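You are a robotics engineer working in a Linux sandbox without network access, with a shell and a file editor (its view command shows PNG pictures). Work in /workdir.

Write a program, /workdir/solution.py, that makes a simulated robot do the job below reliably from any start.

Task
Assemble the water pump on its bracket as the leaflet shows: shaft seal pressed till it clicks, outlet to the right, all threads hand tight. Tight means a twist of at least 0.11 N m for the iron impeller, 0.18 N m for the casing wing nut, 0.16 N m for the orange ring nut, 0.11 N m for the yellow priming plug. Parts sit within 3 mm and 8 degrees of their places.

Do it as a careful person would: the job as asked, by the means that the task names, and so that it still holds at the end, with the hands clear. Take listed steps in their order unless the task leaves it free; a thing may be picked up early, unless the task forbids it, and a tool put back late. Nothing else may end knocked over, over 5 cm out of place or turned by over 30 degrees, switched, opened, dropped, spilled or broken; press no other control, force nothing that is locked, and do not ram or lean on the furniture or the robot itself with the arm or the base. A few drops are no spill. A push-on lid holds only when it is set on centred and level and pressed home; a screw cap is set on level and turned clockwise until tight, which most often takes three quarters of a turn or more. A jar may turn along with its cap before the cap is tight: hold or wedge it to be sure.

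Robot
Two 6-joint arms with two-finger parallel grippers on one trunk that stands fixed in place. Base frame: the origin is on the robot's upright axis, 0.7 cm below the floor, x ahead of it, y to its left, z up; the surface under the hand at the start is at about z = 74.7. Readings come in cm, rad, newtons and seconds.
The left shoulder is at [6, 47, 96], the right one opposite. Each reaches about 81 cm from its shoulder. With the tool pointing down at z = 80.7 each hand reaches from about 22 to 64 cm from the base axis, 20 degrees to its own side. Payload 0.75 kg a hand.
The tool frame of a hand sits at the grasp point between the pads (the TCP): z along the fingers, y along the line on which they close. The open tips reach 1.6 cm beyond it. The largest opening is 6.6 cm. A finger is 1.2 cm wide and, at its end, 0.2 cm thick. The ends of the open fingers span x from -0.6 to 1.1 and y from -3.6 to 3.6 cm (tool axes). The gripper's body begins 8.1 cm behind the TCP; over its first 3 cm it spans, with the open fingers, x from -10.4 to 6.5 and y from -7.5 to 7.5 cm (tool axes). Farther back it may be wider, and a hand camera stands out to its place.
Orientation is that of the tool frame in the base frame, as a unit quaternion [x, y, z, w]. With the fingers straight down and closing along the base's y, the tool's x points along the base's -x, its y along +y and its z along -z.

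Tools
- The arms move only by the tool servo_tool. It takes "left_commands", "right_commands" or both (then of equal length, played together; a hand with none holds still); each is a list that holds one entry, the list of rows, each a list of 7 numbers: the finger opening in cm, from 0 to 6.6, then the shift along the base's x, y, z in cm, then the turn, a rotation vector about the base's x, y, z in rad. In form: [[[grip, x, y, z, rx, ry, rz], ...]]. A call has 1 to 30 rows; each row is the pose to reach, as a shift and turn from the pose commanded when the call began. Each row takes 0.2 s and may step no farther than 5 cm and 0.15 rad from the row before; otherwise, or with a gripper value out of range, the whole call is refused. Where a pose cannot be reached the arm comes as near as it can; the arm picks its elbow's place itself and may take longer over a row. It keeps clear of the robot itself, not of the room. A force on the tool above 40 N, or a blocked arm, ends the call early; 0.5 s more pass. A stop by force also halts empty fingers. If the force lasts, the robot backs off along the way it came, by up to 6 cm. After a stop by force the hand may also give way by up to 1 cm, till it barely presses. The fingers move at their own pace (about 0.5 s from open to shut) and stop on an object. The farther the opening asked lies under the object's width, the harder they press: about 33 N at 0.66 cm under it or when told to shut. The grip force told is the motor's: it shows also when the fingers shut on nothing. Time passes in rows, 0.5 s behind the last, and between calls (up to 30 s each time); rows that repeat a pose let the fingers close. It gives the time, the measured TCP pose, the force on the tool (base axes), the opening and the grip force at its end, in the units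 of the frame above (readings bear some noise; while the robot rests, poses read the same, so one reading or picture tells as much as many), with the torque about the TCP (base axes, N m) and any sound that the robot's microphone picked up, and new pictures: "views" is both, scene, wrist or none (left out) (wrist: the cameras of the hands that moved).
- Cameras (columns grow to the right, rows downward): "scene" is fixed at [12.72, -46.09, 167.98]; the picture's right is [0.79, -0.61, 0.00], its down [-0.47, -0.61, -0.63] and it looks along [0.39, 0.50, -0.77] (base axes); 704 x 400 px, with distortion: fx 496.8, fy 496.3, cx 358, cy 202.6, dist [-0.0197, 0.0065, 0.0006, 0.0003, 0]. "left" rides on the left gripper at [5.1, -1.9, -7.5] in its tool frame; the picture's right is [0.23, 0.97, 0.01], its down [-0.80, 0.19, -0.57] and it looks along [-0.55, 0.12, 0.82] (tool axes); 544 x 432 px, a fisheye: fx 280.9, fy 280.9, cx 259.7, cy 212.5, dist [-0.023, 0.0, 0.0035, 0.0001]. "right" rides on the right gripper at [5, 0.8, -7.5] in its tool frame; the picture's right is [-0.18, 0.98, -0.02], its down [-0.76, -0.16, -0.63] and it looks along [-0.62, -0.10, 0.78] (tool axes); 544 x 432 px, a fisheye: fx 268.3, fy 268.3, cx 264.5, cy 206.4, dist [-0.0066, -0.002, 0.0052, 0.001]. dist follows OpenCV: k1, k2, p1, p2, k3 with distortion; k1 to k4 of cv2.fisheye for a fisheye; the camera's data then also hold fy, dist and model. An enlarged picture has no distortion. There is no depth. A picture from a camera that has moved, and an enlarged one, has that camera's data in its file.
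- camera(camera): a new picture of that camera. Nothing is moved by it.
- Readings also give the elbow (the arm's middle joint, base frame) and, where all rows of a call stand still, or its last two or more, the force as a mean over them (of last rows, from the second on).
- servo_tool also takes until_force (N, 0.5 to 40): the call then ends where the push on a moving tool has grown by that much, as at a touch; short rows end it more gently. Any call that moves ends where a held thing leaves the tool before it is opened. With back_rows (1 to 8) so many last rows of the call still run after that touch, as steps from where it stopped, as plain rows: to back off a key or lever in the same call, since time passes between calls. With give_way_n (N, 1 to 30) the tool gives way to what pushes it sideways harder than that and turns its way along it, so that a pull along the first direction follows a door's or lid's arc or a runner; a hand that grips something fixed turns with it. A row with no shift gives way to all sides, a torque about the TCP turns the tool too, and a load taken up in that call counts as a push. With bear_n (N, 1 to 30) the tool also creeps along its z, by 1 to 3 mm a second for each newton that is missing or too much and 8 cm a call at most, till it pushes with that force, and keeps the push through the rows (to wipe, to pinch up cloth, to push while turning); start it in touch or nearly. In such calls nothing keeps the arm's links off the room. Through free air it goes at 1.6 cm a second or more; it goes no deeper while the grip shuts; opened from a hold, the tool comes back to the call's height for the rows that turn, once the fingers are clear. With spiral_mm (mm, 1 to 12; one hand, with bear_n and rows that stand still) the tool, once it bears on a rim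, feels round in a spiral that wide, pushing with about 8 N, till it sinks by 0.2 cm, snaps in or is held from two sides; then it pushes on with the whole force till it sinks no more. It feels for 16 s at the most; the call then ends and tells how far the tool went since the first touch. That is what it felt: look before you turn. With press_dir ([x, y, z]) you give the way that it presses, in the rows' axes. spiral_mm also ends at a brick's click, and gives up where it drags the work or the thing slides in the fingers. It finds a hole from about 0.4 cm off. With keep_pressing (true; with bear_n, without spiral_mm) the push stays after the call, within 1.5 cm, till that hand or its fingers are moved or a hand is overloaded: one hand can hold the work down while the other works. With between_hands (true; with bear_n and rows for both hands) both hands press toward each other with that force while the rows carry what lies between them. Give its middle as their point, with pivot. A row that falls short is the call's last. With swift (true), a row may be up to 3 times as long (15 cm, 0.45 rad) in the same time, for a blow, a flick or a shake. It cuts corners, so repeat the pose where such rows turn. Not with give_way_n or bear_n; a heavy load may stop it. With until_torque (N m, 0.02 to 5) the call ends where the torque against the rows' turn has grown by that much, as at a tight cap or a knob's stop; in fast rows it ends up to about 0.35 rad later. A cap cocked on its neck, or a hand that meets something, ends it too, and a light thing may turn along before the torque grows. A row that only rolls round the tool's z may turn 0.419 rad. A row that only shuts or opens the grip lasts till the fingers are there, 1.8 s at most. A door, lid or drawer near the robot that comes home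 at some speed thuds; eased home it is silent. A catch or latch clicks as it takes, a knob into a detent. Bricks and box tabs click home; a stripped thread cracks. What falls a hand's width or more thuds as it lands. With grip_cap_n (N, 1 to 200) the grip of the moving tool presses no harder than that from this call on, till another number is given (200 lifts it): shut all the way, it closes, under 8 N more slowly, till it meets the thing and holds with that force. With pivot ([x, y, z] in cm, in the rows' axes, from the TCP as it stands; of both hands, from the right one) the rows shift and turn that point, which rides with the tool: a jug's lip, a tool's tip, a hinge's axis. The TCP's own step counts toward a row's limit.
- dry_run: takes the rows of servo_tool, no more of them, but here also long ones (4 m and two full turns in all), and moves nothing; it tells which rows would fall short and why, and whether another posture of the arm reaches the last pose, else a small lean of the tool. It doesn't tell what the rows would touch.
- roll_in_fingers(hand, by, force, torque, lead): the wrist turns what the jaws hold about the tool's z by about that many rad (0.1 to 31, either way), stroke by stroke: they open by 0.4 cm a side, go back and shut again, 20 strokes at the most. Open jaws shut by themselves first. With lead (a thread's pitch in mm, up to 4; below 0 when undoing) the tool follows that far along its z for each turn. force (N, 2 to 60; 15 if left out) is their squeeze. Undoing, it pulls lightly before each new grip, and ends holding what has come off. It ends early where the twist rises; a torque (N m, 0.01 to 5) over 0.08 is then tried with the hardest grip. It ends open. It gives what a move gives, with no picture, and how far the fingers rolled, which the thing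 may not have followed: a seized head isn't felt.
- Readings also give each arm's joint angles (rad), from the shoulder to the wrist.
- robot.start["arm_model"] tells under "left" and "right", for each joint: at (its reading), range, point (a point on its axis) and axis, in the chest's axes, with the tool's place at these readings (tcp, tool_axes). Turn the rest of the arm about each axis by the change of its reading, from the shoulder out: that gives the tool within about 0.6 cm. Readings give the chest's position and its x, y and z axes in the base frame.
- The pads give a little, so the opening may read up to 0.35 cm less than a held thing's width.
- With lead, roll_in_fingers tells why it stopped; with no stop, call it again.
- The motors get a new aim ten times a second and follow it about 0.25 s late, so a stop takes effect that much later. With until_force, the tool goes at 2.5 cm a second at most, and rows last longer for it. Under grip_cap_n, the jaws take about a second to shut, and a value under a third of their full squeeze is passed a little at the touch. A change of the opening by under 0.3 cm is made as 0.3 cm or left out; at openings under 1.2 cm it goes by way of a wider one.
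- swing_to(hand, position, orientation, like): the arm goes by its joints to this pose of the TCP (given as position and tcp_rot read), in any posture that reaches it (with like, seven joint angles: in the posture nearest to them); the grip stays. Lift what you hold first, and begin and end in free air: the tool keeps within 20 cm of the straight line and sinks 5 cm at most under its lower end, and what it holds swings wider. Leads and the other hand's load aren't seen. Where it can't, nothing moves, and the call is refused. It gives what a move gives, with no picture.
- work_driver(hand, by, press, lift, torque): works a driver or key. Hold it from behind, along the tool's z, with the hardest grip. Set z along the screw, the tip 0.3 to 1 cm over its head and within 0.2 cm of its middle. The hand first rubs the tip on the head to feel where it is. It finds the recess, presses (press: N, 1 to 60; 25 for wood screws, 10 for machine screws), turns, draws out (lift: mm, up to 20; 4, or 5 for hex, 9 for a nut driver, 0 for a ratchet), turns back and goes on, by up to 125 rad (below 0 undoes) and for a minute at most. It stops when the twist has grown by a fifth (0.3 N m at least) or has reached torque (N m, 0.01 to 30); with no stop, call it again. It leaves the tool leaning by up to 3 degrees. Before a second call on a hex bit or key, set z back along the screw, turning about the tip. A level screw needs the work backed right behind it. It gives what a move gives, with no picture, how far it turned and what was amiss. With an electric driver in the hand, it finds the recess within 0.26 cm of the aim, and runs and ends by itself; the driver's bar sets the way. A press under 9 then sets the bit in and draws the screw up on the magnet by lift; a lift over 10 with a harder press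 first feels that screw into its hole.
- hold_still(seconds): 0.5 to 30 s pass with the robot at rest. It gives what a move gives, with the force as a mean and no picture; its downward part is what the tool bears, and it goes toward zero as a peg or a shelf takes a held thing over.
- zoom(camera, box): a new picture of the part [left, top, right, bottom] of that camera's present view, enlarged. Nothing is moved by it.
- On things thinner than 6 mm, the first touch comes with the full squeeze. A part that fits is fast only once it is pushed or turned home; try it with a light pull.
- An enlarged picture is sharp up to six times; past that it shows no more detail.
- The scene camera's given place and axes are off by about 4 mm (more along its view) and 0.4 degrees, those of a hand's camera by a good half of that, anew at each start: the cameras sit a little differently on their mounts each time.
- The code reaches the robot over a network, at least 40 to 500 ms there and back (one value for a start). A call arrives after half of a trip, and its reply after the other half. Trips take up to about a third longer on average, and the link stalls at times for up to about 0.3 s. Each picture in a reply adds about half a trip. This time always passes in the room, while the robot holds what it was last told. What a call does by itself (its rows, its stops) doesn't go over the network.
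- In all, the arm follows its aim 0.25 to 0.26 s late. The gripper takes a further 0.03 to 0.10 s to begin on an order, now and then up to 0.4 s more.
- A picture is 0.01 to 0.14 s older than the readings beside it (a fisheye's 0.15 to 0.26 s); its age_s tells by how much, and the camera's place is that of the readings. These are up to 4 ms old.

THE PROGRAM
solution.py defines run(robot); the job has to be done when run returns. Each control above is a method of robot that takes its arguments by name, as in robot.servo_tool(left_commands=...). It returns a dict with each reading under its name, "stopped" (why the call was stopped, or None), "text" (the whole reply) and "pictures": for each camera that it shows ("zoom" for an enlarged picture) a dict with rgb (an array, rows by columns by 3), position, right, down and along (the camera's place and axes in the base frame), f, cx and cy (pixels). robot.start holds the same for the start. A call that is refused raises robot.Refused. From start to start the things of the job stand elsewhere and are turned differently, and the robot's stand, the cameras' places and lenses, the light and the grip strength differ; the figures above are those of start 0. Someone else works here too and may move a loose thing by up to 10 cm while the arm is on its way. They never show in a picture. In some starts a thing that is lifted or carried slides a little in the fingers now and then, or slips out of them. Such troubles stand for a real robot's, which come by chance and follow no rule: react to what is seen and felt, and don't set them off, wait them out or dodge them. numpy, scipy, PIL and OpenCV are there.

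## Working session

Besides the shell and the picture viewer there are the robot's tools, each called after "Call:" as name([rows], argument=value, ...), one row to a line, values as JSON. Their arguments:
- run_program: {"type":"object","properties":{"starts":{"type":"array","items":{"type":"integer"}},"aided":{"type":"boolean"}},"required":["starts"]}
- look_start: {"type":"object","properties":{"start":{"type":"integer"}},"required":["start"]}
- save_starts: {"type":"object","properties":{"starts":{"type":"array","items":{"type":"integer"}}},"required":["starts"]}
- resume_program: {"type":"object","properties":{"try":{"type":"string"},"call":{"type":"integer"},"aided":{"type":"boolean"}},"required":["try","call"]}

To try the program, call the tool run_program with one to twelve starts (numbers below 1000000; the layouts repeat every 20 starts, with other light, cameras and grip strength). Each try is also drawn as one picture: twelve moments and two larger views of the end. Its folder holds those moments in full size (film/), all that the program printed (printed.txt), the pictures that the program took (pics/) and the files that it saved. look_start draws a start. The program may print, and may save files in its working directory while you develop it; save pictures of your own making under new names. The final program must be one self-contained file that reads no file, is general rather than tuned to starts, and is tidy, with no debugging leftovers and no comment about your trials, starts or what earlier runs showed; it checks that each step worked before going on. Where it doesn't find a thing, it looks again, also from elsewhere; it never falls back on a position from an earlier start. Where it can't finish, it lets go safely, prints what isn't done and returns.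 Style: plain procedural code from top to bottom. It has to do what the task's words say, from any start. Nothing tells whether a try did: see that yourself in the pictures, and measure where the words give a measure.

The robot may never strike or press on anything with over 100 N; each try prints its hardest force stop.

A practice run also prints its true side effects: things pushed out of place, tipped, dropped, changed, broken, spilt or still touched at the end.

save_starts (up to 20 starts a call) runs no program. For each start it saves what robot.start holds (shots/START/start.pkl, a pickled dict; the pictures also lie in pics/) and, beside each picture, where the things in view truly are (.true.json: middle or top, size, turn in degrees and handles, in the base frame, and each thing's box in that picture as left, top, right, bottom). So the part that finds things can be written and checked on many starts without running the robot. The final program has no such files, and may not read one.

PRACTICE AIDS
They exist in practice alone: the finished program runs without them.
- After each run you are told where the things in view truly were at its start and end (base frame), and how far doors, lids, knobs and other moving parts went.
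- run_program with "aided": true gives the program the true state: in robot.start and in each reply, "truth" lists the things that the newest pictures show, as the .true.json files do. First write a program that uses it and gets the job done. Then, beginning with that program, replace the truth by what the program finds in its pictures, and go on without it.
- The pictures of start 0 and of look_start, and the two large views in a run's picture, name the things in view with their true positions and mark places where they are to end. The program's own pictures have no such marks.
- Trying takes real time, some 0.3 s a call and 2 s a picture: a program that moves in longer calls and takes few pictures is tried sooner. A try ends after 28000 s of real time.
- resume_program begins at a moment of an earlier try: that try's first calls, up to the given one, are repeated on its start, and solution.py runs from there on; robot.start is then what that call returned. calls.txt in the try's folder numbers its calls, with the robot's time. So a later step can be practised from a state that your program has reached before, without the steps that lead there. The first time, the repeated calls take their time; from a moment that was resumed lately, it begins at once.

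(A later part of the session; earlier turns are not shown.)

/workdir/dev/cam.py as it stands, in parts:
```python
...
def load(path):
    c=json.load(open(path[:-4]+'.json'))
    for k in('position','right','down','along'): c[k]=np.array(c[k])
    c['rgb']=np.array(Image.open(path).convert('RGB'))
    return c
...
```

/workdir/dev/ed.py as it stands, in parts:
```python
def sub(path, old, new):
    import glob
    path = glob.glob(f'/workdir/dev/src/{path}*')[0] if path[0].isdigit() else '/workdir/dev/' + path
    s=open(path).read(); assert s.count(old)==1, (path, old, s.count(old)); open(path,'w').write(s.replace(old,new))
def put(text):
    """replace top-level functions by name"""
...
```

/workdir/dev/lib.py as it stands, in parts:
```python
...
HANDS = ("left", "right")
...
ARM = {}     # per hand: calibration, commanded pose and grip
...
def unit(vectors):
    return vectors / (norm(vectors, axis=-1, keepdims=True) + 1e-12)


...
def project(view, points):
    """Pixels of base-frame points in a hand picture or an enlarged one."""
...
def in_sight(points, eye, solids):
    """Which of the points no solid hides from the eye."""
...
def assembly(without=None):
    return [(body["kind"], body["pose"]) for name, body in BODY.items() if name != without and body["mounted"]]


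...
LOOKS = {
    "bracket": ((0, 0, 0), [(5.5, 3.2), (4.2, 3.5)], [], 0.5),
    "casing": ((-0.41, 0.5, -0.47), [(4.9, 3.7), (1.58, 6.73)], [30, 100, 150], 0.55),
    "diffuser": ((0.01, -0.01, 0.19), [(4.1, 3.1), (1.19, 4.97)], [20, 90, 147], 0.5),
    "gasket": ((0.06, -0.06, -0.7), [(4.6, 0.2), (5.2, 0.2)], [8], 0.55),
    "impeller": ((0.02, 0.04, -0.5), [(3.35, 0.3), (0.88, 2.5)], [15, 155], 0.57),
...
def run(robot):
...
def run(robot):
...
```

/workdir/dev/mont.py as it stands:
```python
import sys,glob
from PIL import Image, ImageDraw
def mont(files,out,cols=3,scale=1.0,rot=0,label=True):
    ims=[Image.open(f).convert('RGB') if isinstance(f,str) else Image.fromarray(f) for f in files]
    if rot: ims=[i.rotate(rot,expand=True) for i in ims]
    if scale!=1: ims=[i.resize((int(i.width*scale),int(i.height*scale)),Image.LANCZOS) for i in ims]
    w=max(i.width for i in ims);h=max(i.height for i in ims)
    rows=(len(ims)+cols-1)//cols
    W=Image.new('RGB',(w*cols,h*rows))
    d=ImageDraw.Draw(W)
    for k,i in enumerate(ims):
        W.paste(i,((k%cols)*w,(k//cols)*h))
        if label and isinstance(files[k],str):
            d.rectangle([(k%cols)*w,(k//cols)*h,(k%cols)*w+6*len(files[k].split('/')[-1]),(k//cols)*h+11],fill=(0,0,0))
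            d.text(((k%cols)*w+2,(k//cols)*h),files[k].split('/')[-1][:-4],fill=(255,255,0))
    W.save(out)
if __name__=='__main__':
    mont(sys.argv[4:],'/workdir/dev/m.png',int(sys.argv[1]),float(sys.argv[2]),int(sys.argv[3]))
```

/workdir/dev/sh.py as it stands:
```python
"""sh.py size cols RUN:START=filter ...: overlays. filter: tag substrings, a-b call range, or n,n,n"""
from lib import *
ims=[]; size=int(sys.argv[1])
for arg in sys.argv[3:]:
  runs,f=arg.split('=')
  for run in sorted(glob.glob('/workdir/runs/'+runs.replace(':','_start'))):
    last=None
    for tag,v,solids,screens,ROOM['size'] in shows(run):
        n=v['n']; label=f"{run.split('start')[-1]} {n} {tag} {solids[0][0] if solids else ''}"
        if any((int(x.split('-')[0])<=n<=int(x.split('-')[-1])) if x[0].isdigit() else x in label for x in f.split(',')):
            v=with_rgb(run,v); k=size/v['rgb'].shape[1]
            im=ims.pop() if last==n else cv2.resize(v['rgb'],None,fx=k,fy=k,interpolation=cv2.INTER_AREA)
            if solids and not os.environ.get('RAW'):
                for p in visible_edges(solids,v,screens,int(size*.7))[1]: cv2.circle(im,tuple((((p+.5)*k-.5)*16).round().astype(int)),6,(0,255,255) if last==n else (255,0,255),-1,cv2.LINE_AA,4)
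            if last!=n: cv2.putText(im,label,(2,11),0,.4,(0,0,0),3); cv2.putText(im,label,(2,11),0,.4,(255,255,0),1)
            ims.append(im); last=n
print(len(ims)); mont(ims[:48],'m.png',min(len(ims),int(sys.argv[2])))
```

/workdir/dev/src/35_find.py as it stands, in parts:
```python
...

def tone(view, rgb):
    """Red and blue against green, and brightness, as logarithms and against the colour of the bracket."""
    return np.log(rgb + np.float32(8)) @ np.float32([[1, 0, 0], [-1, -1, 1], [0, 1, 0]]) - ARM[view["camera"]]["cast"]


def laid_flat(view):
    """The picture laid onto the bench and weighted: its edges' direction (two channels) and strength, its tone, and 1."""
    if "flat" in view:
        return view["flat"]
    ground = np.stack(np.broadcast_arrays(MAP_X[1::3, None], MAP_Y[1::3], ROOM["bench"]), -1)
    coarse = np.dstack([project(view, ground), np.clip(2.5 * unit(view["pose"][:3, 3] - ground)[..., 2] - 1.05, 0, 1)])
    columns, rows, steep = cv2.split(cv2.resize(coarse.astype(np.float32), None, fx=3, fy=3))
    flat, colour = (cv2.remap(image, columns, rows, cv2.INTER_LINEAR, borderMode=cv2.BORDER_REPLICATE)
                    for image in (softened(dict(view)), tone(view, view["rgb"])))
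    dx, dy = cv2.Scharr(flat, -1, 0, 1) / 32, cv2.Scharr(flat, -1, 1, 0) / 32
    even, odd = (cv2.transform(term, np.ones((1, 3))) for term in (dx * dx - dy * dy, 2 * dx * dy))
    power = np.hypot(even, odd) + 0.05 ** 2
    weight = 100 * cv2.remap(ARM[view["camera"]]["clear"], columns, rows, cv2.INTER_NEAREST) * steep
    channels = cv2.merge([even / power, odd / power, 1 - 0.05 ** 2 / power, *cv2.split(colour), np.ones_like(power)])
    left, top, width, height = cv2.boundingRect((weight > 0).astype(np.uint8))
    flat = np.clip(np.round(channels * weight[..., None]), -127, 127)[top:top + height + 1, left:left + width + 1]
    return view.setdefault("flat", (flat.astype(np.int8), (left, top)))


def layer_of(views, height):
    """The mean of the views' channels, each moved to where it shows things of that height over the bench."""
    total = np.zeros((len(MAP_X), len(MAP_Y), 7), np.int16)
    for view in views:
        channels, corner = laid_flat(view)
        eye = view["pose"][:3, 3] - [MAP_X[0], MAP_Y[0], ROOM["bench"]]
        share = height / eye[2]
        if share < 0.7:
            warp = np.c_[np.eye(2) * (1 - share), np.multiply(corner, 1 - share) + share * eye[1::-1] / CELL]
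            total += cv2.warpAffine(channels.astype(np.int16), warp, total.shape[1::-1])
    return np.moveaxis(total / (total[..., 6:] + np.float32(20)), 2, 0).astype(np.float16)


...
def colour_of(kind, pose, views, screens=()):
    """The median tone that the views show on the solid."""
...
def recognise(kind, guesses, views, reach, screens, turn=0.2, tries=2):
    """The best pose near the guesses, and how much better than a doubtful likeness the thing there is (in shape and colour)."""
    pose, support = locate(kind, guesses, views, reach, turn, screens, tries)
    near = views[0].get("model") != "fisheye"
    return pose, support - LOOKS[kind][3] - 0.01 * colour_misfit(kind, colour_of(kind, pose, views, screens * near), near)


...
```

```bash
cd /workdir/dev; cat > t_col3.py <<'E'
from lib import *
D=[d for p in sorted(glob.glob('/tmp/col_*.pkl')) for d in pickle.load(open(p,'rb'))]
M=np.array([[1,0,0],[-1,-1,1],[0,1,0]])
def run_(k,lo,hi):
    print('== k',k,lo,hi)
    for d in D:
        S=[np.log(x+8.+k*x.max(1,keepdims=True))@M-c*[1/(1+k),1/(1+k),1]-[0,0,np.log(1+k)] for x,c in d['rgb'] if len(x)]
        d['tone']=np.median(np.vstack(S),0) if S else np.zeros(3)
    for kind in list(LOOKS)[1:]:
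        col=np.median([d['tone'] for d in D if d['kind']==kind and d['tag']=='survey'],0).round(2)
        def mis(t,near):
            c=col*[1+near/4,1+near/4,1]-[0,0,near/3]
            sp=np.array([0.05,0.07,0.2+.1*near])+0.15*abs(c)
            s=np.clip((t[:2]/sp[:2]**2)@c[:2]/((c[:2]/sp[:2])**2).sum(),lo,hi)
            return np.sum(((t-c*[s,s,1])/sp/[s**.5,s**.5,1])**2)
        line=f'{kind:10}{col} '
        for tags in (('survey',),('sight','watch','inspect')):
            P=[d for d in D if d['kind']==kind and d['tag'] in tags and (d['tag']!='inspect' or d['dist']<1.6) and d['support']>LOOKS[kind][3]-.03]
            line+=f"{np.percentile([mis(d['tone'],d['tag']!='survey') for d in P],[50,90,100]).round(0)}"
        N=[d for d in D if d['kind']==kind and d['tag']=='inspect' and d['dist']>3 and d['n']<270]
        if N: line+=f" neg{len(N)} sup{np.percentile([d['support'] for d in N],[50,90,100])} mis{np.percentile([mis(d['tone'],1) for d in N],[0,10,50]).round(0)}"
        print(line)
run_(0,.7,1.8); run_(.2,.7,1.8)
E
python3 t_col3.py; python3 sh.py 200 8 024:3=186,230,239,1357 024:6=197,201,213 024:17=182,192,203,207,211
```

```text
== k 0 0.7 1.8
casing    [-0.39  0.47 -0.43] [0. 1. 2.][0. 1. 2.]
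diffuser  [-0.    0.    0.24] [nan nan nan][nan nan nan]
gasket    [ 0.06 -0.12 -0.55] [1. 2. 7.][3. 6. 8.]
impeller  [ 0.02  0.02 -0.47] [1. 5. 9.][1. 2. 2.]
ring nut  [ 0.34 -0.38 -0.1 ] [1. 2. 4.][ 1.  9. 17.]
neck ring [ 0.47 -0.11 -0.36] [1. 1. 2.][1. 2. 9.]
hose tail [-0.01  0.04 -0.16] [0. 5. 9.][0. 1. 2.]
valve     [ 0.05 -0.05 -0.66] [1. 3. 5.][1. 2. 3.]
washer    [-0.18 -0.34  0.17] [0. 2. 3.][ 6. 14. 64.] neg3 sup[0.51 0.53 0.53] mis[38. 39. 42.]
seal      [ 0.05 -0.03 -0.67] [1. 3. 6.][1. 2. 4.] neg2 sup[0.65 0.66 0.66] mis[0. 0. 1.]
plug      [ 0.15 -0.7  -0.05] [1. 2. 2.][ 1.  3. 12.] neg30 sup[0.26 0.3  0.38] mis[0. 0. 1.]
shim      [ 0.13 -0.51  0.07] [1. 4. 6.][ 2.  6. 15.]
wing nut  [ 0.1  -0.26 -0.42] [1. 2. 4.][0. 2. 4.] neg31 sup[0.26 0.29 0.66] mis[0. 1. 3.]
== k 0.2 0.7 1.8
casing    [-0.3   0.38 -0.37] [0. 1. 2.][0. 1. 2.]
diffuser  [-0.    0.    0.25] [nan nan nan][nan nan nan]
gasket    [ 0.05 -0.09 -0.55] [1. 1. 4.][2. 4. 6.]
impeller  [ 0.02  0.02 -0.47] [1. 4. 7.][1. 2. 3.]
ring nut  [ 0.27 -0.27 -0.03] [0. 2. 2.][1. 3. 5.]
neck ring [ 0.38 -0.08 -0.27] [1. 1. 1.][0. 2. 8.]
hose tail [-0.01  0.04 -0.16] [0. 4. 7.][0. 1. 2.]
valve     [ 0.04 -0.04 -0.67] [1. 2. 5.][1. 2. 3.]
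washer    [-0.15 -0.28  0.17] [0. 1. 3.][ 5. 11. 44.] neg3 sup[0.51 0.53 0.53] mis[30. 30. 31.]
seal      [ 0.04 -0.02 -0.66] [1. 2. 4.][1. 3. 4.] neg2 sup[0.65 0.66 0.66] mis[0. 0. 0.]
plug      [ 0.12 -0.51 -0.02] [1. 2. 2.][0. 2. 9.] neg30 sup[0.26 0.3  0.38] mis[0. 0. 1.]
shim      [ 0.1  -0.38  0.09] [1. 3. 4.][ 2.  5. 13.]
wing nut  [ 0.09 -0.2  -0.42] [1. 2. 3.][0. 1. 3.] neg31 sup[0.26 0.29 0.66] mis[0. 0. 2.]
12/workdir/dev/t_col3.py:14: RuntimeWarning: invalid value encountered in scalar divide
  s=np.clip((t[:2]/sp[:2]**2)@c[:2]/((c[:2]/sp[:2])**2).sum(),lo,hi)
```

View /workdir/dev/m.png

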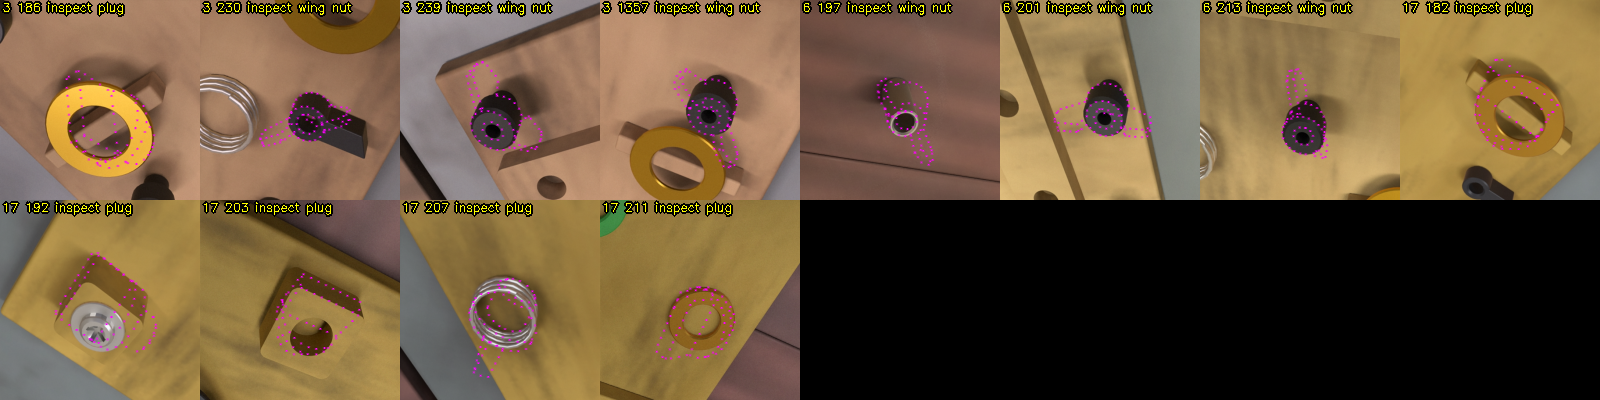

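```bash
cd /workdir/dev; cat ed.py; cat > p1.py <<'E'
from ed import *
import re
p='src/35_find.py'; s=open(p).read()
for kind,c in {"casing":(-0.3,0.38,-0.37),"diffuser":(0.01,-0.02,0.22),"gasket":(0.05,-0.06,-0.55),"impeller":(0.02,0.02,-0.47),"ring nut":(0.27,-0.29,-0.05),"neck ring":(0.38,-0.08,-0.27),"hose tail":(-0.01,0.04,-0.16),"valve":(0.05,-0.05,-0.67),"washer":(-0.18,-0.26,0.08),"seal":(0.05,-0.03,-0.68),"plug":(0.12,-0.51,-0.02),"shim":(0.11,-0.34,0),"wing nut":(0.09,-0.2,-0.42)}.items():
    s,n=re.subn(r'(    "%s": \()\([^)]*\)'%kind, lambda m:m[1]+str(c), s); assert n==1
open(p,'w').write(s)
put('''
def tone(view, rgb):
    """Red and blue against green, and brightness, as logarithms and against the colour of the bracket."""
    paler = rgb + np.float32(8) + np.float32(0.2) * rgb.max(-1, keepdims=True, initial=0)
    return np.log(paler) @ np.float32([[1, 0, 0], [-1, -1, 1], [0, 1, 0]]) - ARM[view["camera"]]["cast"]


def colour_misfit(kind, tones, near=False):
    """How far the tones are from the kind's own, which shows deeper in some lights, and darker close under the hand."""
    colour = np.float32(LOOKS[kind][0]) - np.float32([0, 0, near / 3])
    spread = np.float32([0.05, 0.1 if kind in ("shim", "wing nut") else 0.07, 0.2 + 0.1 * near]) + 0.15 * abs(colour)
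    hue = (colour / spread)[:2]
    depth = np.clip((tones / spread)[..., :2] @ hue / (hue @ hue + 1e-6), 0.85, 1.7 + near / 2)
    misfits = ((tones - colour * depth[..., None] ** np.float32([1, 1, 0])) / spread) ** 2
    return misfits[..., :2].sum(-1) / depth + misfits[..., 2]
''')
sub('35','''support - LOOKS[kind][3] - 0.01 * colour_misfit(kind, colour_of(kind, pose, views, screens * near), near)''','''support - LOOKS[kind][3] - 0.01 * min(colour_misfit(kind, colour_of(kind, pose, views, screens * near), near), 15)''')
sub('35','''    coarse = np.dstack([project(view, ground), np.clip(2.5 * unit(view["pose"][:3, 3] - ground)[..., 2] - 1.05, 0, 1)])
''','''    eye = view["pose"][:3, 3]
    free = in_sight(ground.reshape(-1, 3) + unit(eye - ground).reshape(-1, 3) * 1.8, eye, assembly()).reshape(ground.shape[:2])
    coarse = np.dstack([project(view, ground), free * np.clip(2.5 * unit(eye - ground)[..., 2] - 1.05, 0, 1)])
''')
E
python3 p1.py; ./b e10; cat >> offline.py <<'E'
_load_state = load_state
def load_state(run, n=None):
    _load_state(run, n)
    if int(run.split('/')[-1][:3]) <= 24:
        for h in HANDS: ARM[h]['cast'] = (ARM[h]['cast'] * [1/1.2, 1/1.2, 1] + [0, 0, np.log(1.2)]).astype(np.float32)
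E
./b e10; time ./par t_rank.py
```

```text
def sub(path, old, new):
    import glob
    path = glob.glob(f'/workdir/dev/src/{path}*')[0] if path[0].isdigit() else '/workdir/dev/' + path
    s=open(path).read(); assert s.count(old)==1, (path, old, s.count(old)); open(path,'w').write(s.replace(old,new))
def put(text):
    """replace top-level functions by name"""
    import glob, re
    for block in re.split(r'\n\n\n(?=def |@)', text.strip()):
        name = re.search(r'def (\w+)', block).group(1)
        for path in sorted(glob.glob('/workdir/dev/src/*.py')):
            s = open(path).read()
            m = re.search(r'^(@cache\n)?def ' + name + r'\(.*?(?=\n\n\n|\n*\Z)', s, re.S | re.M)
            if m: open(path, 'w').write(s[:m.start()] + block + s[m.end():]); last = path, block; break
        else:
            s = open(last[0]).read(); open(last[0], 'w').write(s.replace(last[1], last[1] + '\n\n\n' + block)); last = last[0], block
def cut(*names):
    import glob, re
    for name in names:
        for path in sorted(glob.glob('/workdir/dev/src/*.py')):
            s = open(path).read(); open(path, 'w').write(re.sub(r'\n\n\n(@cache\n)?def ' + name + r'\(.*?(?=\n\n\n|\n*\Z)', '', s, flags=re.S))
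_start3 plug[2, 1]0.11 wing[3, 25]0.08 wing[1, 9]0.14 wing[19, 17]0.05 shim[0, 0]0.13 wash[0, 0]0.13
start17 plug[1, 4]0.15 wing[4, 21]0.15 wing[3, 6]0.11 wing[2, 5]0.12 shim[6, 0]0.21 wash[0, 0]0.15
start13 plug[0, 7]0.13 wing[5, 4]0.13 wing[4, 9]0.16 wing[0, 3]0.16 shim[24, 0]0.13 wash[0, 0]0.14
start16 plug[4, 1]0.19 wing[2, 12]0.11 wing[1, 1]0.15 wing[0, 2]0.15 shim[1, 0]0.14 wash[0, 0]0.16
start19 plug[0, 2]0.02 wing[4, 10]-0.09 wing[-1, 6]0.12 wing[1, 19]0.06 shim[1, 0]0.19 wash[0, 0]0.15
_start0 plug[0, 3]0.09 wing[0, 0]0.14 wing[1, 14]0.12 wing[3, 3]0.11 shim[1, 1]0.09 wash[0, 0]0.15
_start2 plug[2, 0]0.12 wing[0, 0]0.16 wing[1, 16]0.11 wing[3, 5]0.14 shim[1, 0]0.11 wash[0, 0]0.16
_start5 plug[2, 5]0.16 wing[0, 10]0.12 wing[1, 15]0.15 wing[2, 8]0.15 shim[4, 0]0.18 wash[0, 0]0.15
_start6 plug[1, 1]0.14 wing[1, 7]0.08 wing[40, 12]0.09 wing[8, 6]0.11 shim[0, 0]0.20 wash[0, 0]0.12
start11 plug[0, 1]0.13 wing[1, 0]0.11 wing[2, 3]0.12 wing[0, 1]0.16 shim[0, 0]0.08 wash[0, 0]0.15
start15 plug[0, 0]0.14 wing[2, 4]0.10 wing[1, 0]0.11 wing[0, 2]0.13 shim[0, 0]0.10 wash[0, 0]0.13
start18 plug[0, 0]0.12 wing[1, 1]0.14 wing[2, 7]0.14 wing[0, 0]0.15 shim[1, 0]0.20 wash[0, 0]0.15
_start8 plug[0, 4]0.17 wing[6, 17]0.14 wing[3, 5]0.10 wing[2, 3]0.14 shim[21, 0]0.17 wash[0, 0]0.03
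_start1 plug[0, 1]0.17 wing[1, 5]0.10 wing[0, 4]0.09 wing[2, 2]0.12 shim[4, 0]0.17 wash[0, 0]0.11
_start4 plug[6, 6]0.12 wing[0, 3]0.13 wing[5, 14]0.11 shim[1, 0]0.20 wash[0, 0]0.15
_start7 plug[0, 6]0.13 wing[3, 4]0.14 wing[1, 5]0.13 wing[2, 6]0.16 shim[0, 0]0.18 wash[0, 0]0.16
real	1m25.641s
user	2m43.946s
sys	0m1.698s
```

```bash
cd /workdir/dev; cat src/50_screw.py; cat t_tq.py; python3 t_tq.py 024 | cut -c1-170
```

```text
# ---------------------------------------------------------------- threads

NOTCH = np.pi / 36    # strokes are planned in steps of this angle
TIGHT = {"impeller": 0.11, "wing nut": 0.18, "plug": 0.11, "ring nut": 0.16}    # N m
MARGIN = 0.13    # by how much a single reading of the twist has to be higher


def free_opening(kind):
    """The opening at which the fingers can turn round the part."""
    return grips_of(kind)[1][abs(grips_of(kind)[0][:, 2, 1]) < 0.1].max() + 1.0


def idle_turns(kind):
    """For each grip, through what angle it may slip before it drives the part by its wings."""
    tools, widths, _ = grips_of(kind, True)
    ahead = tools[:, 0, 1] * tools[:, 1, 1]
    return np.maximum(0.9 - ahead * np.where(widths > 1.5, 6, 1), 0) * (widths > 1) * (kind in WINGED)


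def stroke_lengths(hand, name, place):
    """For each turn of the part at that place and each grip, through what angle the hand can turn it clockwise."""
    tools, widths, _ = grips_of(kind_of(name), True)
    poses = (frame(np.outer(NOTCH * np.arange(72), UP), place + 0.15 * UP)[:, None] @ tools).reshape(-1, 4, 4)
    _, first, same = np.unique(np.round(poses.reshape(-1, 16), 3) + 0.0, axis=0, return_index=True, return_inverse=True)
    fine = (strain(hand, shifted(poses[first], UP)) < 2.5) & (poses[first, 2, 2] < -0.52) & (abs(poses[first, 2, 1]) < 0.2)
    fine[fine] = crowding(poses[first[fine]], free_opening(kind_of(name)), name) < 0.85
    for width in set(widths):
        own = fine & (widths[first % len(tools)] == width)
        fine[own] = crowding(poses[first[own]], width, name) < 0.85
    fine = fine[same].reshape(72, -1)
    return NOTCH * (np.cumprod([np.roll(fine, back, 0) for back in range(37)], 0).sum(0) - 1)


def regrip(hand, body, goal, width):
    """Shut the fingers anew on a part that sits on its thread. Returns whether they hold it as they should."""
    opening = free_opening(body["kind"])
    if norm(tip_miss(hand, goal)) > 1.5:
        travel(hand, raised(hand, goal, depth_of(body, goal) + 1), opening)
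    else:
        start, end = tool_pose(hand), shifted(goal, 0.25 * UP)
        joints = np.linspace(inverse(hand, start), inverse(hand, end), 20)
        tips = np.linspace(carry_points(shifted(start, 0.2 * UP), TIP), carry_points(end, TIP), 20)
        way = shifted(forward(hand, joints), tips - carry_points(forward(hand, joints), [TIP])[:, 0])
        follow(hand, joints_for(hand, way), opening, trust=0.6)
    sink(hand, shifted(goal, 0.15 * UP), 0.5)
    settle(hand, goal, 0.13, 5)
    squeeze(hand, 0)
    if (1.2 if body["kind"] == "wing nut" else width) - 0.5 < gap_of(hand) < width + 0.4:
        body.update(hand=hand, held=inv(goal) @ body["pose"])
    else:
        say('REGRIP failed', gap_of(hand), width, tip_miss(hand, goal) * 10)
        squeeze(hand, opening)
    return body["hand"] == hand


def stroke(hand, body, angle, pace):
    """Turn the held part clockwise about its upright axis and let go under load. Returns the twist that it stood."""
    axis, gap = body["pose"][:3, 3], gap_of(hand)
    way = turned(shifted(body["pose"] @ inv(body["held"]), -0.15 * UP), axis, np.linspace(0, -angle, 30))
    held_up = "torque" in follow(hand, joints_for(hand, way[1:]), pace=pace, trust=0.0, until_torque=TIGHT[body["kind"]] + MARGIN)
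    if held_up:
        follow(hand, joints_for(hand, turned(tool_pose(hand), axis, -0.08)), trust=0.0)
    say('twist', hand, round(np.degrees(angle)), 'lean', round(np.degrees(np.pi - tilt_of(way[0]))), 'err', (twist_between(way[-1], tool_pose(hand)) * [57, 57, 57, 10, 10, 10]).round(1), 'Fz', LINK['readings'][hand + '_contact_force'][2], 'Mz', LINK['readings'][hand + '_moment'][2], 'gap', gap, gap_of(hand))
    twist = (LINK["readings"][hand + "_moment"][2] + MARGIN * held_up) * (gap_of(hand) > gap - 0.35)
    let_go(hand, free_opening(body["kind"]))
    body["pose"] = frame(UP * yaw_of(body["pose"]), axis)
    return twist


def screw_home(hand, name, seat):
    """Turn the part down its thread, stroke by stroke, until it is tight. Returns the hand that did it."""
    body, axis = BODY[name], seat[:3, 3]
    kind = body["kind"]
    tools, widths, prices = grips_of(kind, True)
    lengths = np.array([stroke_lengths(own, name, axis) for own in HANDS])
    gains = 2 * np.sqrt(np.clip(lengths - idle_turns(kind), 0, 1.6)) + 0.3 * lengths
    merits = np.where(lengths > 0, gains - 0.4 * prices - 1.5 * (np.pi - tilt_of(tools)) ** 2, -np.inf)
    say('strokes', np.degrees(lengths.max(2).max(1)), 'least', np.degrees((lengths - idle_turns(kind)).max(2).min(1)))
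    twists, firm, unseen = [0.1], 0, 0
    for _ in range(90):
        height, notch = body["pose"][2, 3] - axis[2], round(yaw_of(body["pose"]) / NOTCH) % 72
        body["pose"] = frame(UP * yaw_of(body["pose"]), axis + height * UP)
        if body["hand"]:
            side, grip = HANDS.index(hand), norm(tools - inv(body["held"]), axis=(1, 2)).argmin()
        else:
            choices = merits[:, notch] + 0.7 * np.array([[own == hand] for own in HANDS])
            if choices.max() == -np.inf:
                raise Setback(f"no grip can turn the {name}")
            side, grip = np.unravel_index(choices.argmax(), choices.shape)
            hand = HANDS[side]
        firm_before, firm = firm, 0
        if body["hand"] or regrip(hand, body, turned(body["pose"], axis, -0.03) @ tools[grip], widths[grip]):
            slow = height < 0.25
            twists.append(stroke(hand, body, np.clip(lengths[side, notch, grip], 0.2, 1.8 if slow else 3.1), 0.5 if slow else 1.0))
            spare = twists[-1] - np.median(twists[:12]) - TIGHT[kind]
            firm = (firm_before + 1 + 2 * spare / MARGIN) * (spare > 0)
        if not sight(hand, name, 0.1, True):
            rise(hand, depth_of(body, tool_pose(hand)) + 1.5)
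            unseen += not sight(hand, name, 0.3, True)
        say('TORQUE', twists[-1] - np.median(twists[:12]), firm, 'height', body['pose'][2, 3] - axis[2], 'tilt', round(np.degrees(tilt_of(body['pose']))), 'yaw', round(np.degrees(yaw_of(body['pose']))), near_truth(body))
        if unseen > 1 or not on_guide(name):
            raise Setback(f"the {name} is not on its thread")
        if firm >= 3 and body["pose"][2, 3] - axis[2] < min(0.15 + 0.02 * firm, 0.35):
            return hand
        if abs(wrapped(yaw_of(body["pose"]) - notch * NOTCH)) < 0.1:
            merits[side, notch, norm(tools - tools[grip], axis=(1, 2)) < 0.6] -= 0.3
    raise Setback(f"the {name} does not get tight")
from lib import *
import re
for run in sorted(glob.glob('/workdir/runs/'+sys.argv[1]+'_start*')):
    L={e[0]:e for e in readlog(run) if isinstance(e,tuple)}
    rows=[]
    for line in open(run+'/out.txt'):
        m=re.match(r'\[(\d+) c\d+\] (\S+) (.*)',line)
        if not m: continue
        n,tag,rest=int(m[1]),m[2],m[3]
        if tag=='twist':
            h=rest.split()[0]; lean=int(rest.split()[3])
            def own(k):
                r=L[k][3]; R=Rotation.from_quat(r[h+'_tcp_rot']).as_matrix(); return -R[:,2]@r[h+'_moment']
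            rows.append([h[0],lean,L[n][3][h+'_moment'][2],own(n),own(n+1),'!' if L[n][3]['stopped'] else '', L[n][3][h+'_finger_gap']])
        if tag=='TORQUE' and rows: rows[-1].append(float(rest.split()[0]))
        if tag=='SEATED' and rows:
            print(run[-10:],rest[:12], ''.join(r[0] for r in rows))
            for k,nm in ((1,'lean'),(2,'Mz'),(3,'roll'),(4,'after'),(7,'spring')):
                print('  %6s'%nm,' '.join('%3d'%round(r[k]*(1 if k==1 else 100))+r[5] for r in rows[-24:]))
            rows=[]
24_start11 impeller [ 0 lllllllllll
    lean  22   0   0   0   0   0   0   0   0   0   0
      Mz  13   0   0   3   5  -1   4   5  -1  16  26
    roll  -2   1   1   3   4   0   5   6   0  17  27
   after   2  -3   1   1   4   0   2   1  -2   5   2
  spring   1 -10  -5   0   1  -4   0   1  -5  12  35
24_start11 wing nut 1 [ llllllllllllllllll
    lean   1   0   0   0   0   0   0   0   0   0   0   0   0   0   0   0   0   0
      Mz   8   5  11  10  10   6   8   2   0   3   3   5   5   4  12   4   8  42
    roll   9   4  10   9  10   5   7   1  -1   2   2   4   4   4  11   5   7  44
   after   4  -2  -2   2   2   0   4   6  -1   4   4   3  -1   3   1   1   4   7
  spring  -5   0   3   0   0  -4  -1  -6  -7  -3  -3   0   0  -1   7  -1   3  36
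24_start13 impeller [ 0 rrrrrrrrrrrrrrrr
    lean  20  17  17  17  17  17  17  17  17  17  17  17  17  17  17  17
      Mz   8   7   8  12  12  11  13  14  12  10  11  13  14  23   6  39
    roll  -9  -3  -4  -3   1   1   1   4   2  -3   0   7   1  11  10  28
   after  -1   0   5  -1  -3   3   1   0   2   1  -2  -2   0   1  -2  -4
  spring  -1  -1   0   4   3   1   2   3   1  -1   0   2   3  12  -5  41
24_start15 impeller [-0 llllllllllllllllllllll
    lean  27  29  29  29  29  29  29  29  29  29  29  29  29  29  23  23  23  23  23  23  23  23
      Mz  17  17  15  17  11  15  10  13  11  15  13  13  17  16  13  14  13  14  12  13  37  43
    roll  -7  -4  -3   2  -7  -4   5  -3 -11   0  -6  -6   8   2  -1  -3   0   0   0   1  19  21
   after   3  -1   6  -1   0  -2   0  -3   5  -4   7   3  -3  -3   4   3   2   4   2   4   4   3
  spring   4   0  -1   0  -5   0  -5  -2  -3   0  -1  -1   3   2  -1   0  -1   0  -2  -1  23  42
24_start15 wing nut 1 [ llllllllllllllllllllllllll
    lean  17  10  17  10  17  10  17  10  17  10  17  10  17  10  17  10  17  14  17  23  17  29  17  17
      Mz  11  -2  10   6  13   7  13   9  12   8  10   3  12   4  14   0  10   6  10   6  25   3  -8  40
    roll  -2   3  -2   3  -2   1   0   4  -2   1  -4  -3   1  -2  -1   4   0  -2  -1  -6  12 -17 -27  32
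   after  -1   0   3   3   0   1   2   2   5   3   2   3   3   0   4  -5  -2   3  -2   2  -4  -3  -1   2
  spring   0 -13  -1  -4   2  -3   2  -1   1  -3  -1  -8   1  -7   4 -11  -1  -5  -1  -5  14 -11 -11  43
24_start15 wing nut 2 [ llrrlrrlrrlrrlrrlrrllrlrrlrrlrrlrr
    lean  40  41  47  40  41  47  40  41  47  40  34  47  40  41  47  40  40  47  40  41  47  40  41  47
      Mz  19  11  21  18  15  21  14  13  10  17   8  23  17  12  20  13   7  20   6  16   5  19  29  73
    roll -13  -9  20   1  -3  13  -9  -6   3  -6  -5  18  -2  -8  12  -3  -4  14  -3  -1  25   3  15  66
   after  -4  -6  -2  -4 -10  -6   1  -4  -6  -5   5  -8   6 -11 -14  -2   7  -6   8 -10   7  10  -4   9
  spring   6  -2   8   5   2   8   1   0  -3   4  -5  10   4  -1   7   0  -6   7  -7   3  -8   6  16  60
24_start15 wing nut 3 [ lllllllllllllllllllll
    lean  32  23  23  23  29  15  23  15  17  15  23  15  23  15  17  15  17  15  23  15  23
      Mz  13 -13  18  10  16  11  14   8  12  13  15  13  14  10  -8  11   8  15  14  14  53
    roll  -1  -3   8  -7  -2   6   1   4  -1   8   7   9  -2   8   3   6  -4   8  -2   8  31
   after   5   3   2   5   3   0   2   2   5   5   4   3  -2   2   5   5  -1   2  -2   4   0
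  spring   1 -23   6 -10   4   0   2  -3   1   1   2   1   2  -2 -21  -1  -4   2   2   2  54
24_start15 plug [ 1.2 - rrrlrrrlrrrll
    lean  42  34  29  46  34  34  29  46  34  34  29  46  40
      Mz  19  14  12  17  12  13   8  25  13  13  15  26  46
    roll -10   2   0  -7  -5  -4  -1  -3   0   2  -1   9  23
   after   3   0   2   7  -5   3  -3  10   2   0  -1  10  18
  spring   4   0  -1   3  -1   0  -4  12   0   0   2  13  33
24_start16 impeller [-0 rrrrrrrrrrrrrrrrr
    lean  38  11  11  11  11  11  11  11  11  11  11  11  11  11  11  11  11
      Mz  18  12   7   5  10   7   3   8  11  11   5   7   5   8   6  28  29
    roll  -2   4   2   1   5   5  -2   4  10   9   1   2  -2   2   0  22  25
   after  -2   4   2   0   5   4   4   2   4  -1  -5  -1   0   8   1   2   0
  spring   4   0  -4  -5   0  -3  -6   0   2   1  -4  -2  -4  -1  -3  19  20
24_start17 impeller [-0 lrrrrrrrrrrrrrrrrrrr
    lean  39  29  29  29  29  29  29  29  29  29  29  29  29  23  23  23  23  23  23  23
      Mz  10  13  13  12  10  15  10  14   8  12   9  15  15   8   7  11  10  12  33  37
    roll  -8  -3  -5  -1  -5  -2  -1   5  -3   3  -1   8   5   8  -3  -1  -1   2  20  24
   after   3   1  -5  -5  -4   5   1   1  -1   1   2  -2   1  -2   3   0   3  -1  10   1
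  spring   0   3   1   0  -1   3  -1   2  -3   0  -2   4   4  -3  -4   0  -1   1  22  26
24_start17 wing nut 1 [ lllllllllllllllllllllll
    lean  28  29  23  29  41  29  29  29  29  23  29  29  29  29  29  23  29  23  29  23  29  29  29
      Mz  11   9  10   9  18  12  10  10   8  10   6  11  16   9  10   9  16   9  20  24  27  -9  49
    roll   4  -4   6  -2  -4   6  -3   1   3   5  -2   2   6  -3   2   3  11   4  18  19  19 -17  24
   after   0   3  -2  -4   3  -4   3   5   1   0   3   0   2   4   3  -1  -3   4   1  -1   3  -1  -5
  spring   0 -10   0 -10   8   2   0   0  -2   0  -4   1   6  -1   0  -1 -10  -1 -10  14 -10 -19  52
24_start17 wing nut 2 [ rrrrrrrrrrrrrrrrrrrrrrrrrrrrrrrrrrrrrrrrrrrrrrrrrrrrrrrrr
    lean  30  23  29  35  29  29  29  29  29  29  29  29  29  29  29  29  34  29!  29  29  29  29  29  29
      Mz  -4   4  17   7  27 -16  33  11  28  29  32  28  26  11  30  18  23   6!  29  29  30  -6  23  39
    roll -16   0  10  -4  11 -21  17   2  11  19  20  16  14   1  25   6  14   4!  14  12  17 -14   6  27
   after  -5  -3   2  -7  -5   0   5   1   3   3   7   2   4   5   5   7  -6   3!   4  -2   1   3   5   9
  spring -10  -6   8  -2 -10 -10 -10 -10 -10 -10 -10 -10 -10 -10 -10 -10  14  -4! -10 -10 -10 -10 -10  43
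24_start17 wing nut 3 [ rrrrrrrrrrrrrrrrrrrrrrrrrrrrrrrrrrrrrrrrrrrrrrrrrrrrrrrrrrrrrrrrrrrr
    lean   6   6   6   6   6   6   6   6   6   6   6   6   6   6   6   6   6   6   6   6   6   6   6   6
      Mz  35  31  34  39  40  32  37  40  25  30  34  44  31  49  39  40  33  38  32  36  39  40  33  52
    roll  33  29  32  38  39  30  36  40  25  29  33  43  29  48  39  38  32  37  31  37  38  39  32  48
   after   1  -1   0   2  -8   2   1   3   2   2   0   4  -1  -1   1   1  -2  -4  -1   4   4   0   3   1
  spring  -5  -5  -5  -5  -5  -5  -5  -5  -5  -5  -5  -5  -5  -5  -5  -5  -5  -5  -5  -5  -5  -5  -5  60
24_start18 impeller [ 0 rrrrrrrrrrr
    lean  15   0   0   0   0   0   0   0   0   0   0
      Mz  15   6   5   5   5   7   5   4   1   2  34
    roll   8   5   4   3   5   7   4   4   3   4  35
   after  -5   3   2   4   2   5  -2   4   1   2   4
  spring   2  -4  -3  -1   0   1   0  -1  -4  -3  29
24_start18 wing nut 1 [ rlrrrrrrlrlrrrrrrrrrr
    lean  22  46  23  29  23  29  23  23  46  23  40  23  29  23  23  24  23  23  23  23  23
      Mz  12  23  11  23  12  14  12  16  26  15  19  17  19  13  16  14  11  16  16  38  54
    roll  -2   7  -6   4   3  -4  -4   1   8  -1   0   4  -1  -1   6  -6  -5  -2   5  17  45
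   after   1  -4  -1   2   1   2   1   1   0   0  -3  -3   0  -5  -3   0  -1  -2   5   2   2
  spring   1  11   0  11   0   2   0 -12  14   3   6   4   6   0 -13   1  -2   3   3  25  41
24_start18 wing nut 2 [ rrrrrrrrrrrrrrrrrrrrrr
    lean  18  11  18  11  11  11  11  10  11  11  11  11  11  11  11  11  11  11  11  11  11  10
      Mz  15  12  14  11  15  14   9   8  12   6  10   9   7  10   6  13  10   6  35  25  30  32
    roll  -3   5  -4   6   7   7   0   3   5   0   3   4   1   2   4   8  -3  -1  26  19  23  33
   after  -1   1   2  -3   2   4   2   4   0  -4   1  -2  -1  -1   3   0  -3  -2   0   5  -3   4
  spring   2   0   2   0   2   0  -4  -3   1  -5  -1  -1  -3   0  -4 -10   0  -4 -10 -10 -10  35
24_start18 wing nut 3 [ rrrrrrrrrrrrrrr
    lean   3   0   0   0   0   0   0   0   0   0   0   0   0   0   0
      Mz   8   9   7   8   0   6   7   3  10   5   3   3   1   7  61
    roll   7   8   8   7   0   7   8   1  10   7   2   5   2   9  60
   after   0   3  -2   4   1  -1  -1  -1   3   1   1   1  -5   1   6
  spring  -1   0  -1   0  -8  -2  -1  -4   2  -2  -4  -4  -6   0  54
24_start18 plug [ 1.3 - rrrrrrrrr
    lean  57   0   0   0   0   0   0   0   0
      Mz  19   6   8   7   8   2   2  15  55
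    roll   9   7   7   7   7   2   4  14  56
   after   7  -2   1  -6   4   0   0   2   6
  spring   4  -4  -1  -1   0  -6  -6   7  60
24_start18 ring nut [-0 rrrrrrrrrr
    lean  27   6   6   6   6   6   6   6   6   6
      Mz  21  15   8  11  14  11   9   1   7  60
    roll   4   6  -1   0   4   1  -4   0   3  54
   after   1   0   1   0   2   0  -1   0   0  -1
  spring   5   0  -4   0   2   0  -2 -10   9  49
24_start19 impeller [-0 rrrrrrrrrrrr
    lean   5   0   0   0   0   0   0   0   0   0   0   0
      Mz  10   6   5   6   6   4   5  10   6   3   6  31
    roll   6   6   4   6   5   5   3   8   7   1   4  29
   after  -1  -1   3   1   2   3   2   3   1  -2   6   6
  spring   0  -4  -3   0   0  -2  -1   4   0  -3   0  25
24_start19 wing nut 1 [ rrrrrrrrrrrrrrrrrrr
    lean  21  17  17  10  17  11  17  17  17  17  17  17  17  17  11  23  17  11  17
      Mz  17  13  15  11  11   9  10  14  11  12  12  15  13  11   9  14  24  29  45
    roll   4   2   4   5   0   7   1   2   2   1   1   5   1   0   1  -4  15  21  36
   after   3   6   4   2   2   5   4   3   5  -1   2   1   1   3   3  -4  -1   2  -1
  spring   4   0   1  -2  -1 -11  -1   3 -11   1   1 -11   2   0  -2   3  12  17  47
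24_start19 wing nut 2 [ rrrrrrrrrrrrrrrrr
    lean  15   0   0   0   0   0   0   0   0   0   0   0   0   0   0   0   0
      Mz  16   5   4   7   3   3   3   8   5   5   4   5   6   7   6   9  30
    roll   8   6   4   6   4   3   2   7   5   5   3   5   7   5   7   8  29
   after   0   2   1   1   2  -4   3   1   1   1   1   1   1   5   1  -4   2
  spring   3  -5  -4   0  -3  -2  -1   3   0   0  -1   0   1   2   1   4  38
24_start19 wing nut 3 [ rrrrrrrrrrrrrrrrr
    lean  70!   0   0   0   0   0   0   0   0   0   0   0   0   0   0   0   0
      Mz -29!   4   4   0   8   3   5   7   7   4   4   6   3   5   4   2  31
    roll   4!   5   5   1   8   4   5   6   6   4   4   5   3   4   5   1  30
   after  -1!   4   0   2  -3   1   0   1   2   3  -3  -1  -2   4   2  -1  -5
  spring  -5!   0   0  -4   4  -1   1   3   3   0   0   2  -1   1   0  -2  40
24_start19 plug [ 1.5 - rrrrrrrrr
    lean  51   0   0   0   0   0   0   0   0
      Mz  19  10   3   7   3  11   1  10  53
    roll   5   8   3   7   2  10   3   9  53
   after  -4   6   0   6   6   4   3   7   5
  spring   4   0  -7  -3  -6   1  -8   0  56
24_start19 ring nut [-0 rrrrrrrr
    lean  21   0   0   0   0   0   0   0
      Mz  19  10   7   7  12   7  27  38
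    roll   7   8   4   7  11   4  27  39
   after  -1   3   2   6   4   4   0   1
  spring   4   0  -3  -3   2  -3  17  41
024_start3 impeller [-0 rrrrrrrrrrr
    lean   4   0   0   0   0   0   0   0   0   0   0
      Mz   9   4   3   8   9   5   4   5   6  19  24
    roll   5   4   2   7   8   3   3   3   5  20  24
   after  -3   0   3   1   2   2   3   7   5   0   0
  spring  -1  -5  -4   0   1  -3  -3   0   0  13  30
024_start3 wing nut 1 [ rrrrrrrrrrrrrrrr
    lean  11   0   0   0   0   0   0   0   0   0   0   0   0   0   0   0
      Mz  13   1   5   4   6  -1   8   9  10   4   3   4   8   1   7  37
    roll   7   3   4   3   5   0   7   8   9   5   2   3   7   3   6  38
   after  -1   3   1   0  -1   4   0   2   2  -3   1  -1   1   1   2   1
  spring   1  -9  -3  -1   0  -6   3   3   3  -2  -3  -1   3  -4   2  32
024_start3 wing nut 2 [ rrrrrrrrrrrrrrrr
    lean   8   0   0   0   0   0   0   0   0   0   0   0   0   0   0   0
      Mz   4   0   6  -2   6   6   4   5   9   6   0   3   4   6   7  36
    roll   2   1   7  -1   8   6   3   4   8   6   1   2   5   6   6  34
   after  -3   0  -2   7   4   5   3   3   4  -2   0  -1   5   2   5   2
  spring  -3  -4   1  -6   1   0  -1   0   3   0  -6  -3  -1   0   2  43
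024_start3 plug [ 0.1   rrrrrrrrr
    lean  51   6   6   0   0   0   0   0   0
      Mz  24  -2   2   8   4   7   7   6  72
    roll   6  -2   0   6   5   5   8   5  72
   after   4  -1   2   4   5   4   2   4   8
  spring   7 -12  -4   0  -2   0   0  -1  78
024_start6 impeller [-0 lrrrrrrrrrrrrrrrrrrrrrrrrrrrrrrrrrr
    lean  11  11  11  11  11  11  11!  11  11  11  11  11  11  11  11  11  11  11  11  11  11  11  11  11
      Mz   3   4   0   1  11  16   8!  19  25  21  11  21  14  23   4  10  16  17  24   2  14  21  21  24
    roll   0  -2   0   1   7  12  -1!  14  23  17   6  18  10  20   3   7  12  15  20   3  10  17  18  20
   after  -3  -1  -1  -8   0   0  -2!   5   2   4   4  -3   5  -5  -2   4  -8  -2   3  -1  -2  -4   1  -5
  spring  -6  -5  -9  -8   2   7  12!  10  16  12   2  12   5  14  -5   1   7   8  15  -7   5  12  12  15
024_start6 wing nut 1 [ llrlrlrlrlrllrrrrrrrl
    lean  32  29  29  34  23  34  23  34  23  34  23  40  46  29  23  29  30  23  24  23  40
      Mz  16  13  15  -7  14  11  12  19  15  12  12  22  22  13  13  19  14  10   9  21  60
    roll   4  -2   0   6   2  -3   0   6   3  -5   2   3   7  -5   5   6  -3   3  -1  10  23
   after  -2   1   5  -4   3  -4   5  -3  -2  -3  -7  -3   8   4   5   3   6   3   2   2   0
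  spring   3   0 -12 -17   3   0   1   7   2   0   0  10  10   1   1 -12   2  -2  -3   9  48
024_start6 wing nut 2 [ rrrrrrrrrrrrrrrrrrr
    lean  17  17  17  17  15  17  17  15  17  17  17  17  17  17  17  17  17  19  11
      Mz   5   8  14   9  11  11  11  10  14   7  15   7  13  11  11  25  38  32 120
    roll  -2   1   6   0   6   3   2   5   8   4  10   0   3   4   1  17  25  19 115
   after   1  -1   2  -4   2   4   0   5   5   1   5   4   3   0  -1   4   9  -3   1
  spring  -3   0  -7   1   3  -8   3   1  -8  -1   7  -1   5   3  -8  17  30  -8 125
024_start6 plug [-0.1 - rrrrrrrrrr
    lean  69   0   0   0   0   0   0   0   0   0
      Mz  35   6   6   0   5   6   3   9   2  54
    roll   4   8   4   0   7   3   3   7  -1  54
   after   3  -2  -1   2   4   7   2  -1   1   3
  spring  12  -4  -2  -6  -1   0  -3   3  -4  61
024_start6 ring nut [ 0 rrrrrrrrrrr
    lean  16  11  17  11  11  17  11  17!  11!  11  17
      Mz  12   7  13  14  10  16   8  12!   6!  12  86
    roll   4  -1   1  20  11  18  11  -7!  -2!   5  63
   after  -1   5   3   0   1   5   9  -4!   0!   0  -4
  spring   1  -3   2   2  -1   4  -3  13!   7!  12  72
024_start8 impeller [-0 llllllllllllllllll
    lean  33  34  34  34  34  34  34  34  34  34  34  34  34  34  34  34  34  34
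      Mz  15  16  20  20  13  15  19  21  17  14  19  15  20  19  16  19  18  41
    roll -16  -5  -2  -7  -4  -7  -6   3 -11  -7   4  -7   2   1  -6  -1  -1  13
   after  -3  -1   2   1   6   0   2   3   5   4   4   0  -3   5   2   3   3  -1
  spring   2   1   5   4  -2   0   4   5   1  -2   2  -2   4   2  -1   2   1  24
024_start8 wing nut 1 [ lllllllllllllllllllll
    lean  23  19  23  23  17  29  23  17  19  23  23  23  23  23  23  29  23  23  23  23  23
      Mz  13  15  16  11  12  18  13  13  10  13  19  14  12  14  12  10  -1   6  16  12  44
    roll   2 -13  -3  -5   1  -1   0   0  -6   2   7   4  -2   2   0  -5   1   1   5  -4  30
   after   2   2   2   1  -3  -2  -4  -2   1  -2  -2   1  -2   0   0  -3   0   3  -2   0   1
  spring   1 -10   4   0 -11   7   1 -11  -1   2   7   2   0   2   0  -2 -13  -6   4 -12  32
024_start8 wing nut 2 [ rrrlrrlrrlrrlrrlrrrlrrrrrrrrrrllrrrrlrrlrl
    lean  29  46  35  30  29  40  41  30  29  40  41  30  46  46  36  40  41  30  46  35  30  46  30  46
      Mz   7  13  19  15  10   7  20  15   9  -3  20  18  15  15  17   5  20  18  15  17  16  21  18  50
    roll  -3  -5   0   4  -1  -2  -7   5   0  -7  -6   3  -8  -4   7  -5  -7   5 -11  -7   6  -1   5  40
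   after   6   2   3   2  -1  -7  -6   5   4   9  -4   2 -12   7   1  -3   2   0   7  -4  -3   5  -7   4
  spring  -5   1   7   2  -2  -5   8   2  -4 -15   8   5   2   2   5  -7   8   5   2   5   4   8 -12  38
024_start8 wing nut 3 [ rrrrrrrrrrrrrrrrrrrrrrr
    lean  23  17  17  10  17  11  17  17  15  17  17  17  15  17  17  17  17  17  17  23  14  14  11
      Mz  20  13  11   8  13  -2  13  10  12  13  16  11  13  15   9   3  15  10  13  37   7  25  30
    roll   4   4  -1   3   3   5   3  -5   6   4   6  -1  10   5  -4   8   9   0  -2  18   2  15  31
   after   0   3   3   1   5  -1   2   2   1   5   2   2  -1   4  -5   5   1   4   3  -4  -1   5   0
  spring   5   0  -1  -3   1 -13   1  -1   1 -11 -11   0   2 -11  -2  -8 -11 -11   2  27 -11 -11  32
024_start8 plug [ 0.4 - rrrrrrrrrrr
    lean  47  17!  17  17  17  17  17  17  17  17  17
      Mz  19   9!  10  15  13  15  11  14  16   9  45
    roll   5  -2!   2   6   6   5   6   3   2   3  34
   after   0  -4!  -4   4   3   1   3   3   1   3   1
  spring   4  -1!   0   5   1   2  -1   1   2  -4  45
024_start8 ring nut [-0 llllllllllll
    lean  33  34  34  34  34  34  34  34  34  34  40  34
      Mz  19  22  20  18  17  18  15  19  17  16  21 110
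    roll -20   5   1  -1   9   2  -4  -7   0   2  -1  46
   after  -4   4   1   4   0  -1  -5   3   5   1   4  -4
  spring   4   3   1  -1  -1   0  -3   1  -1  -2   3 105
```

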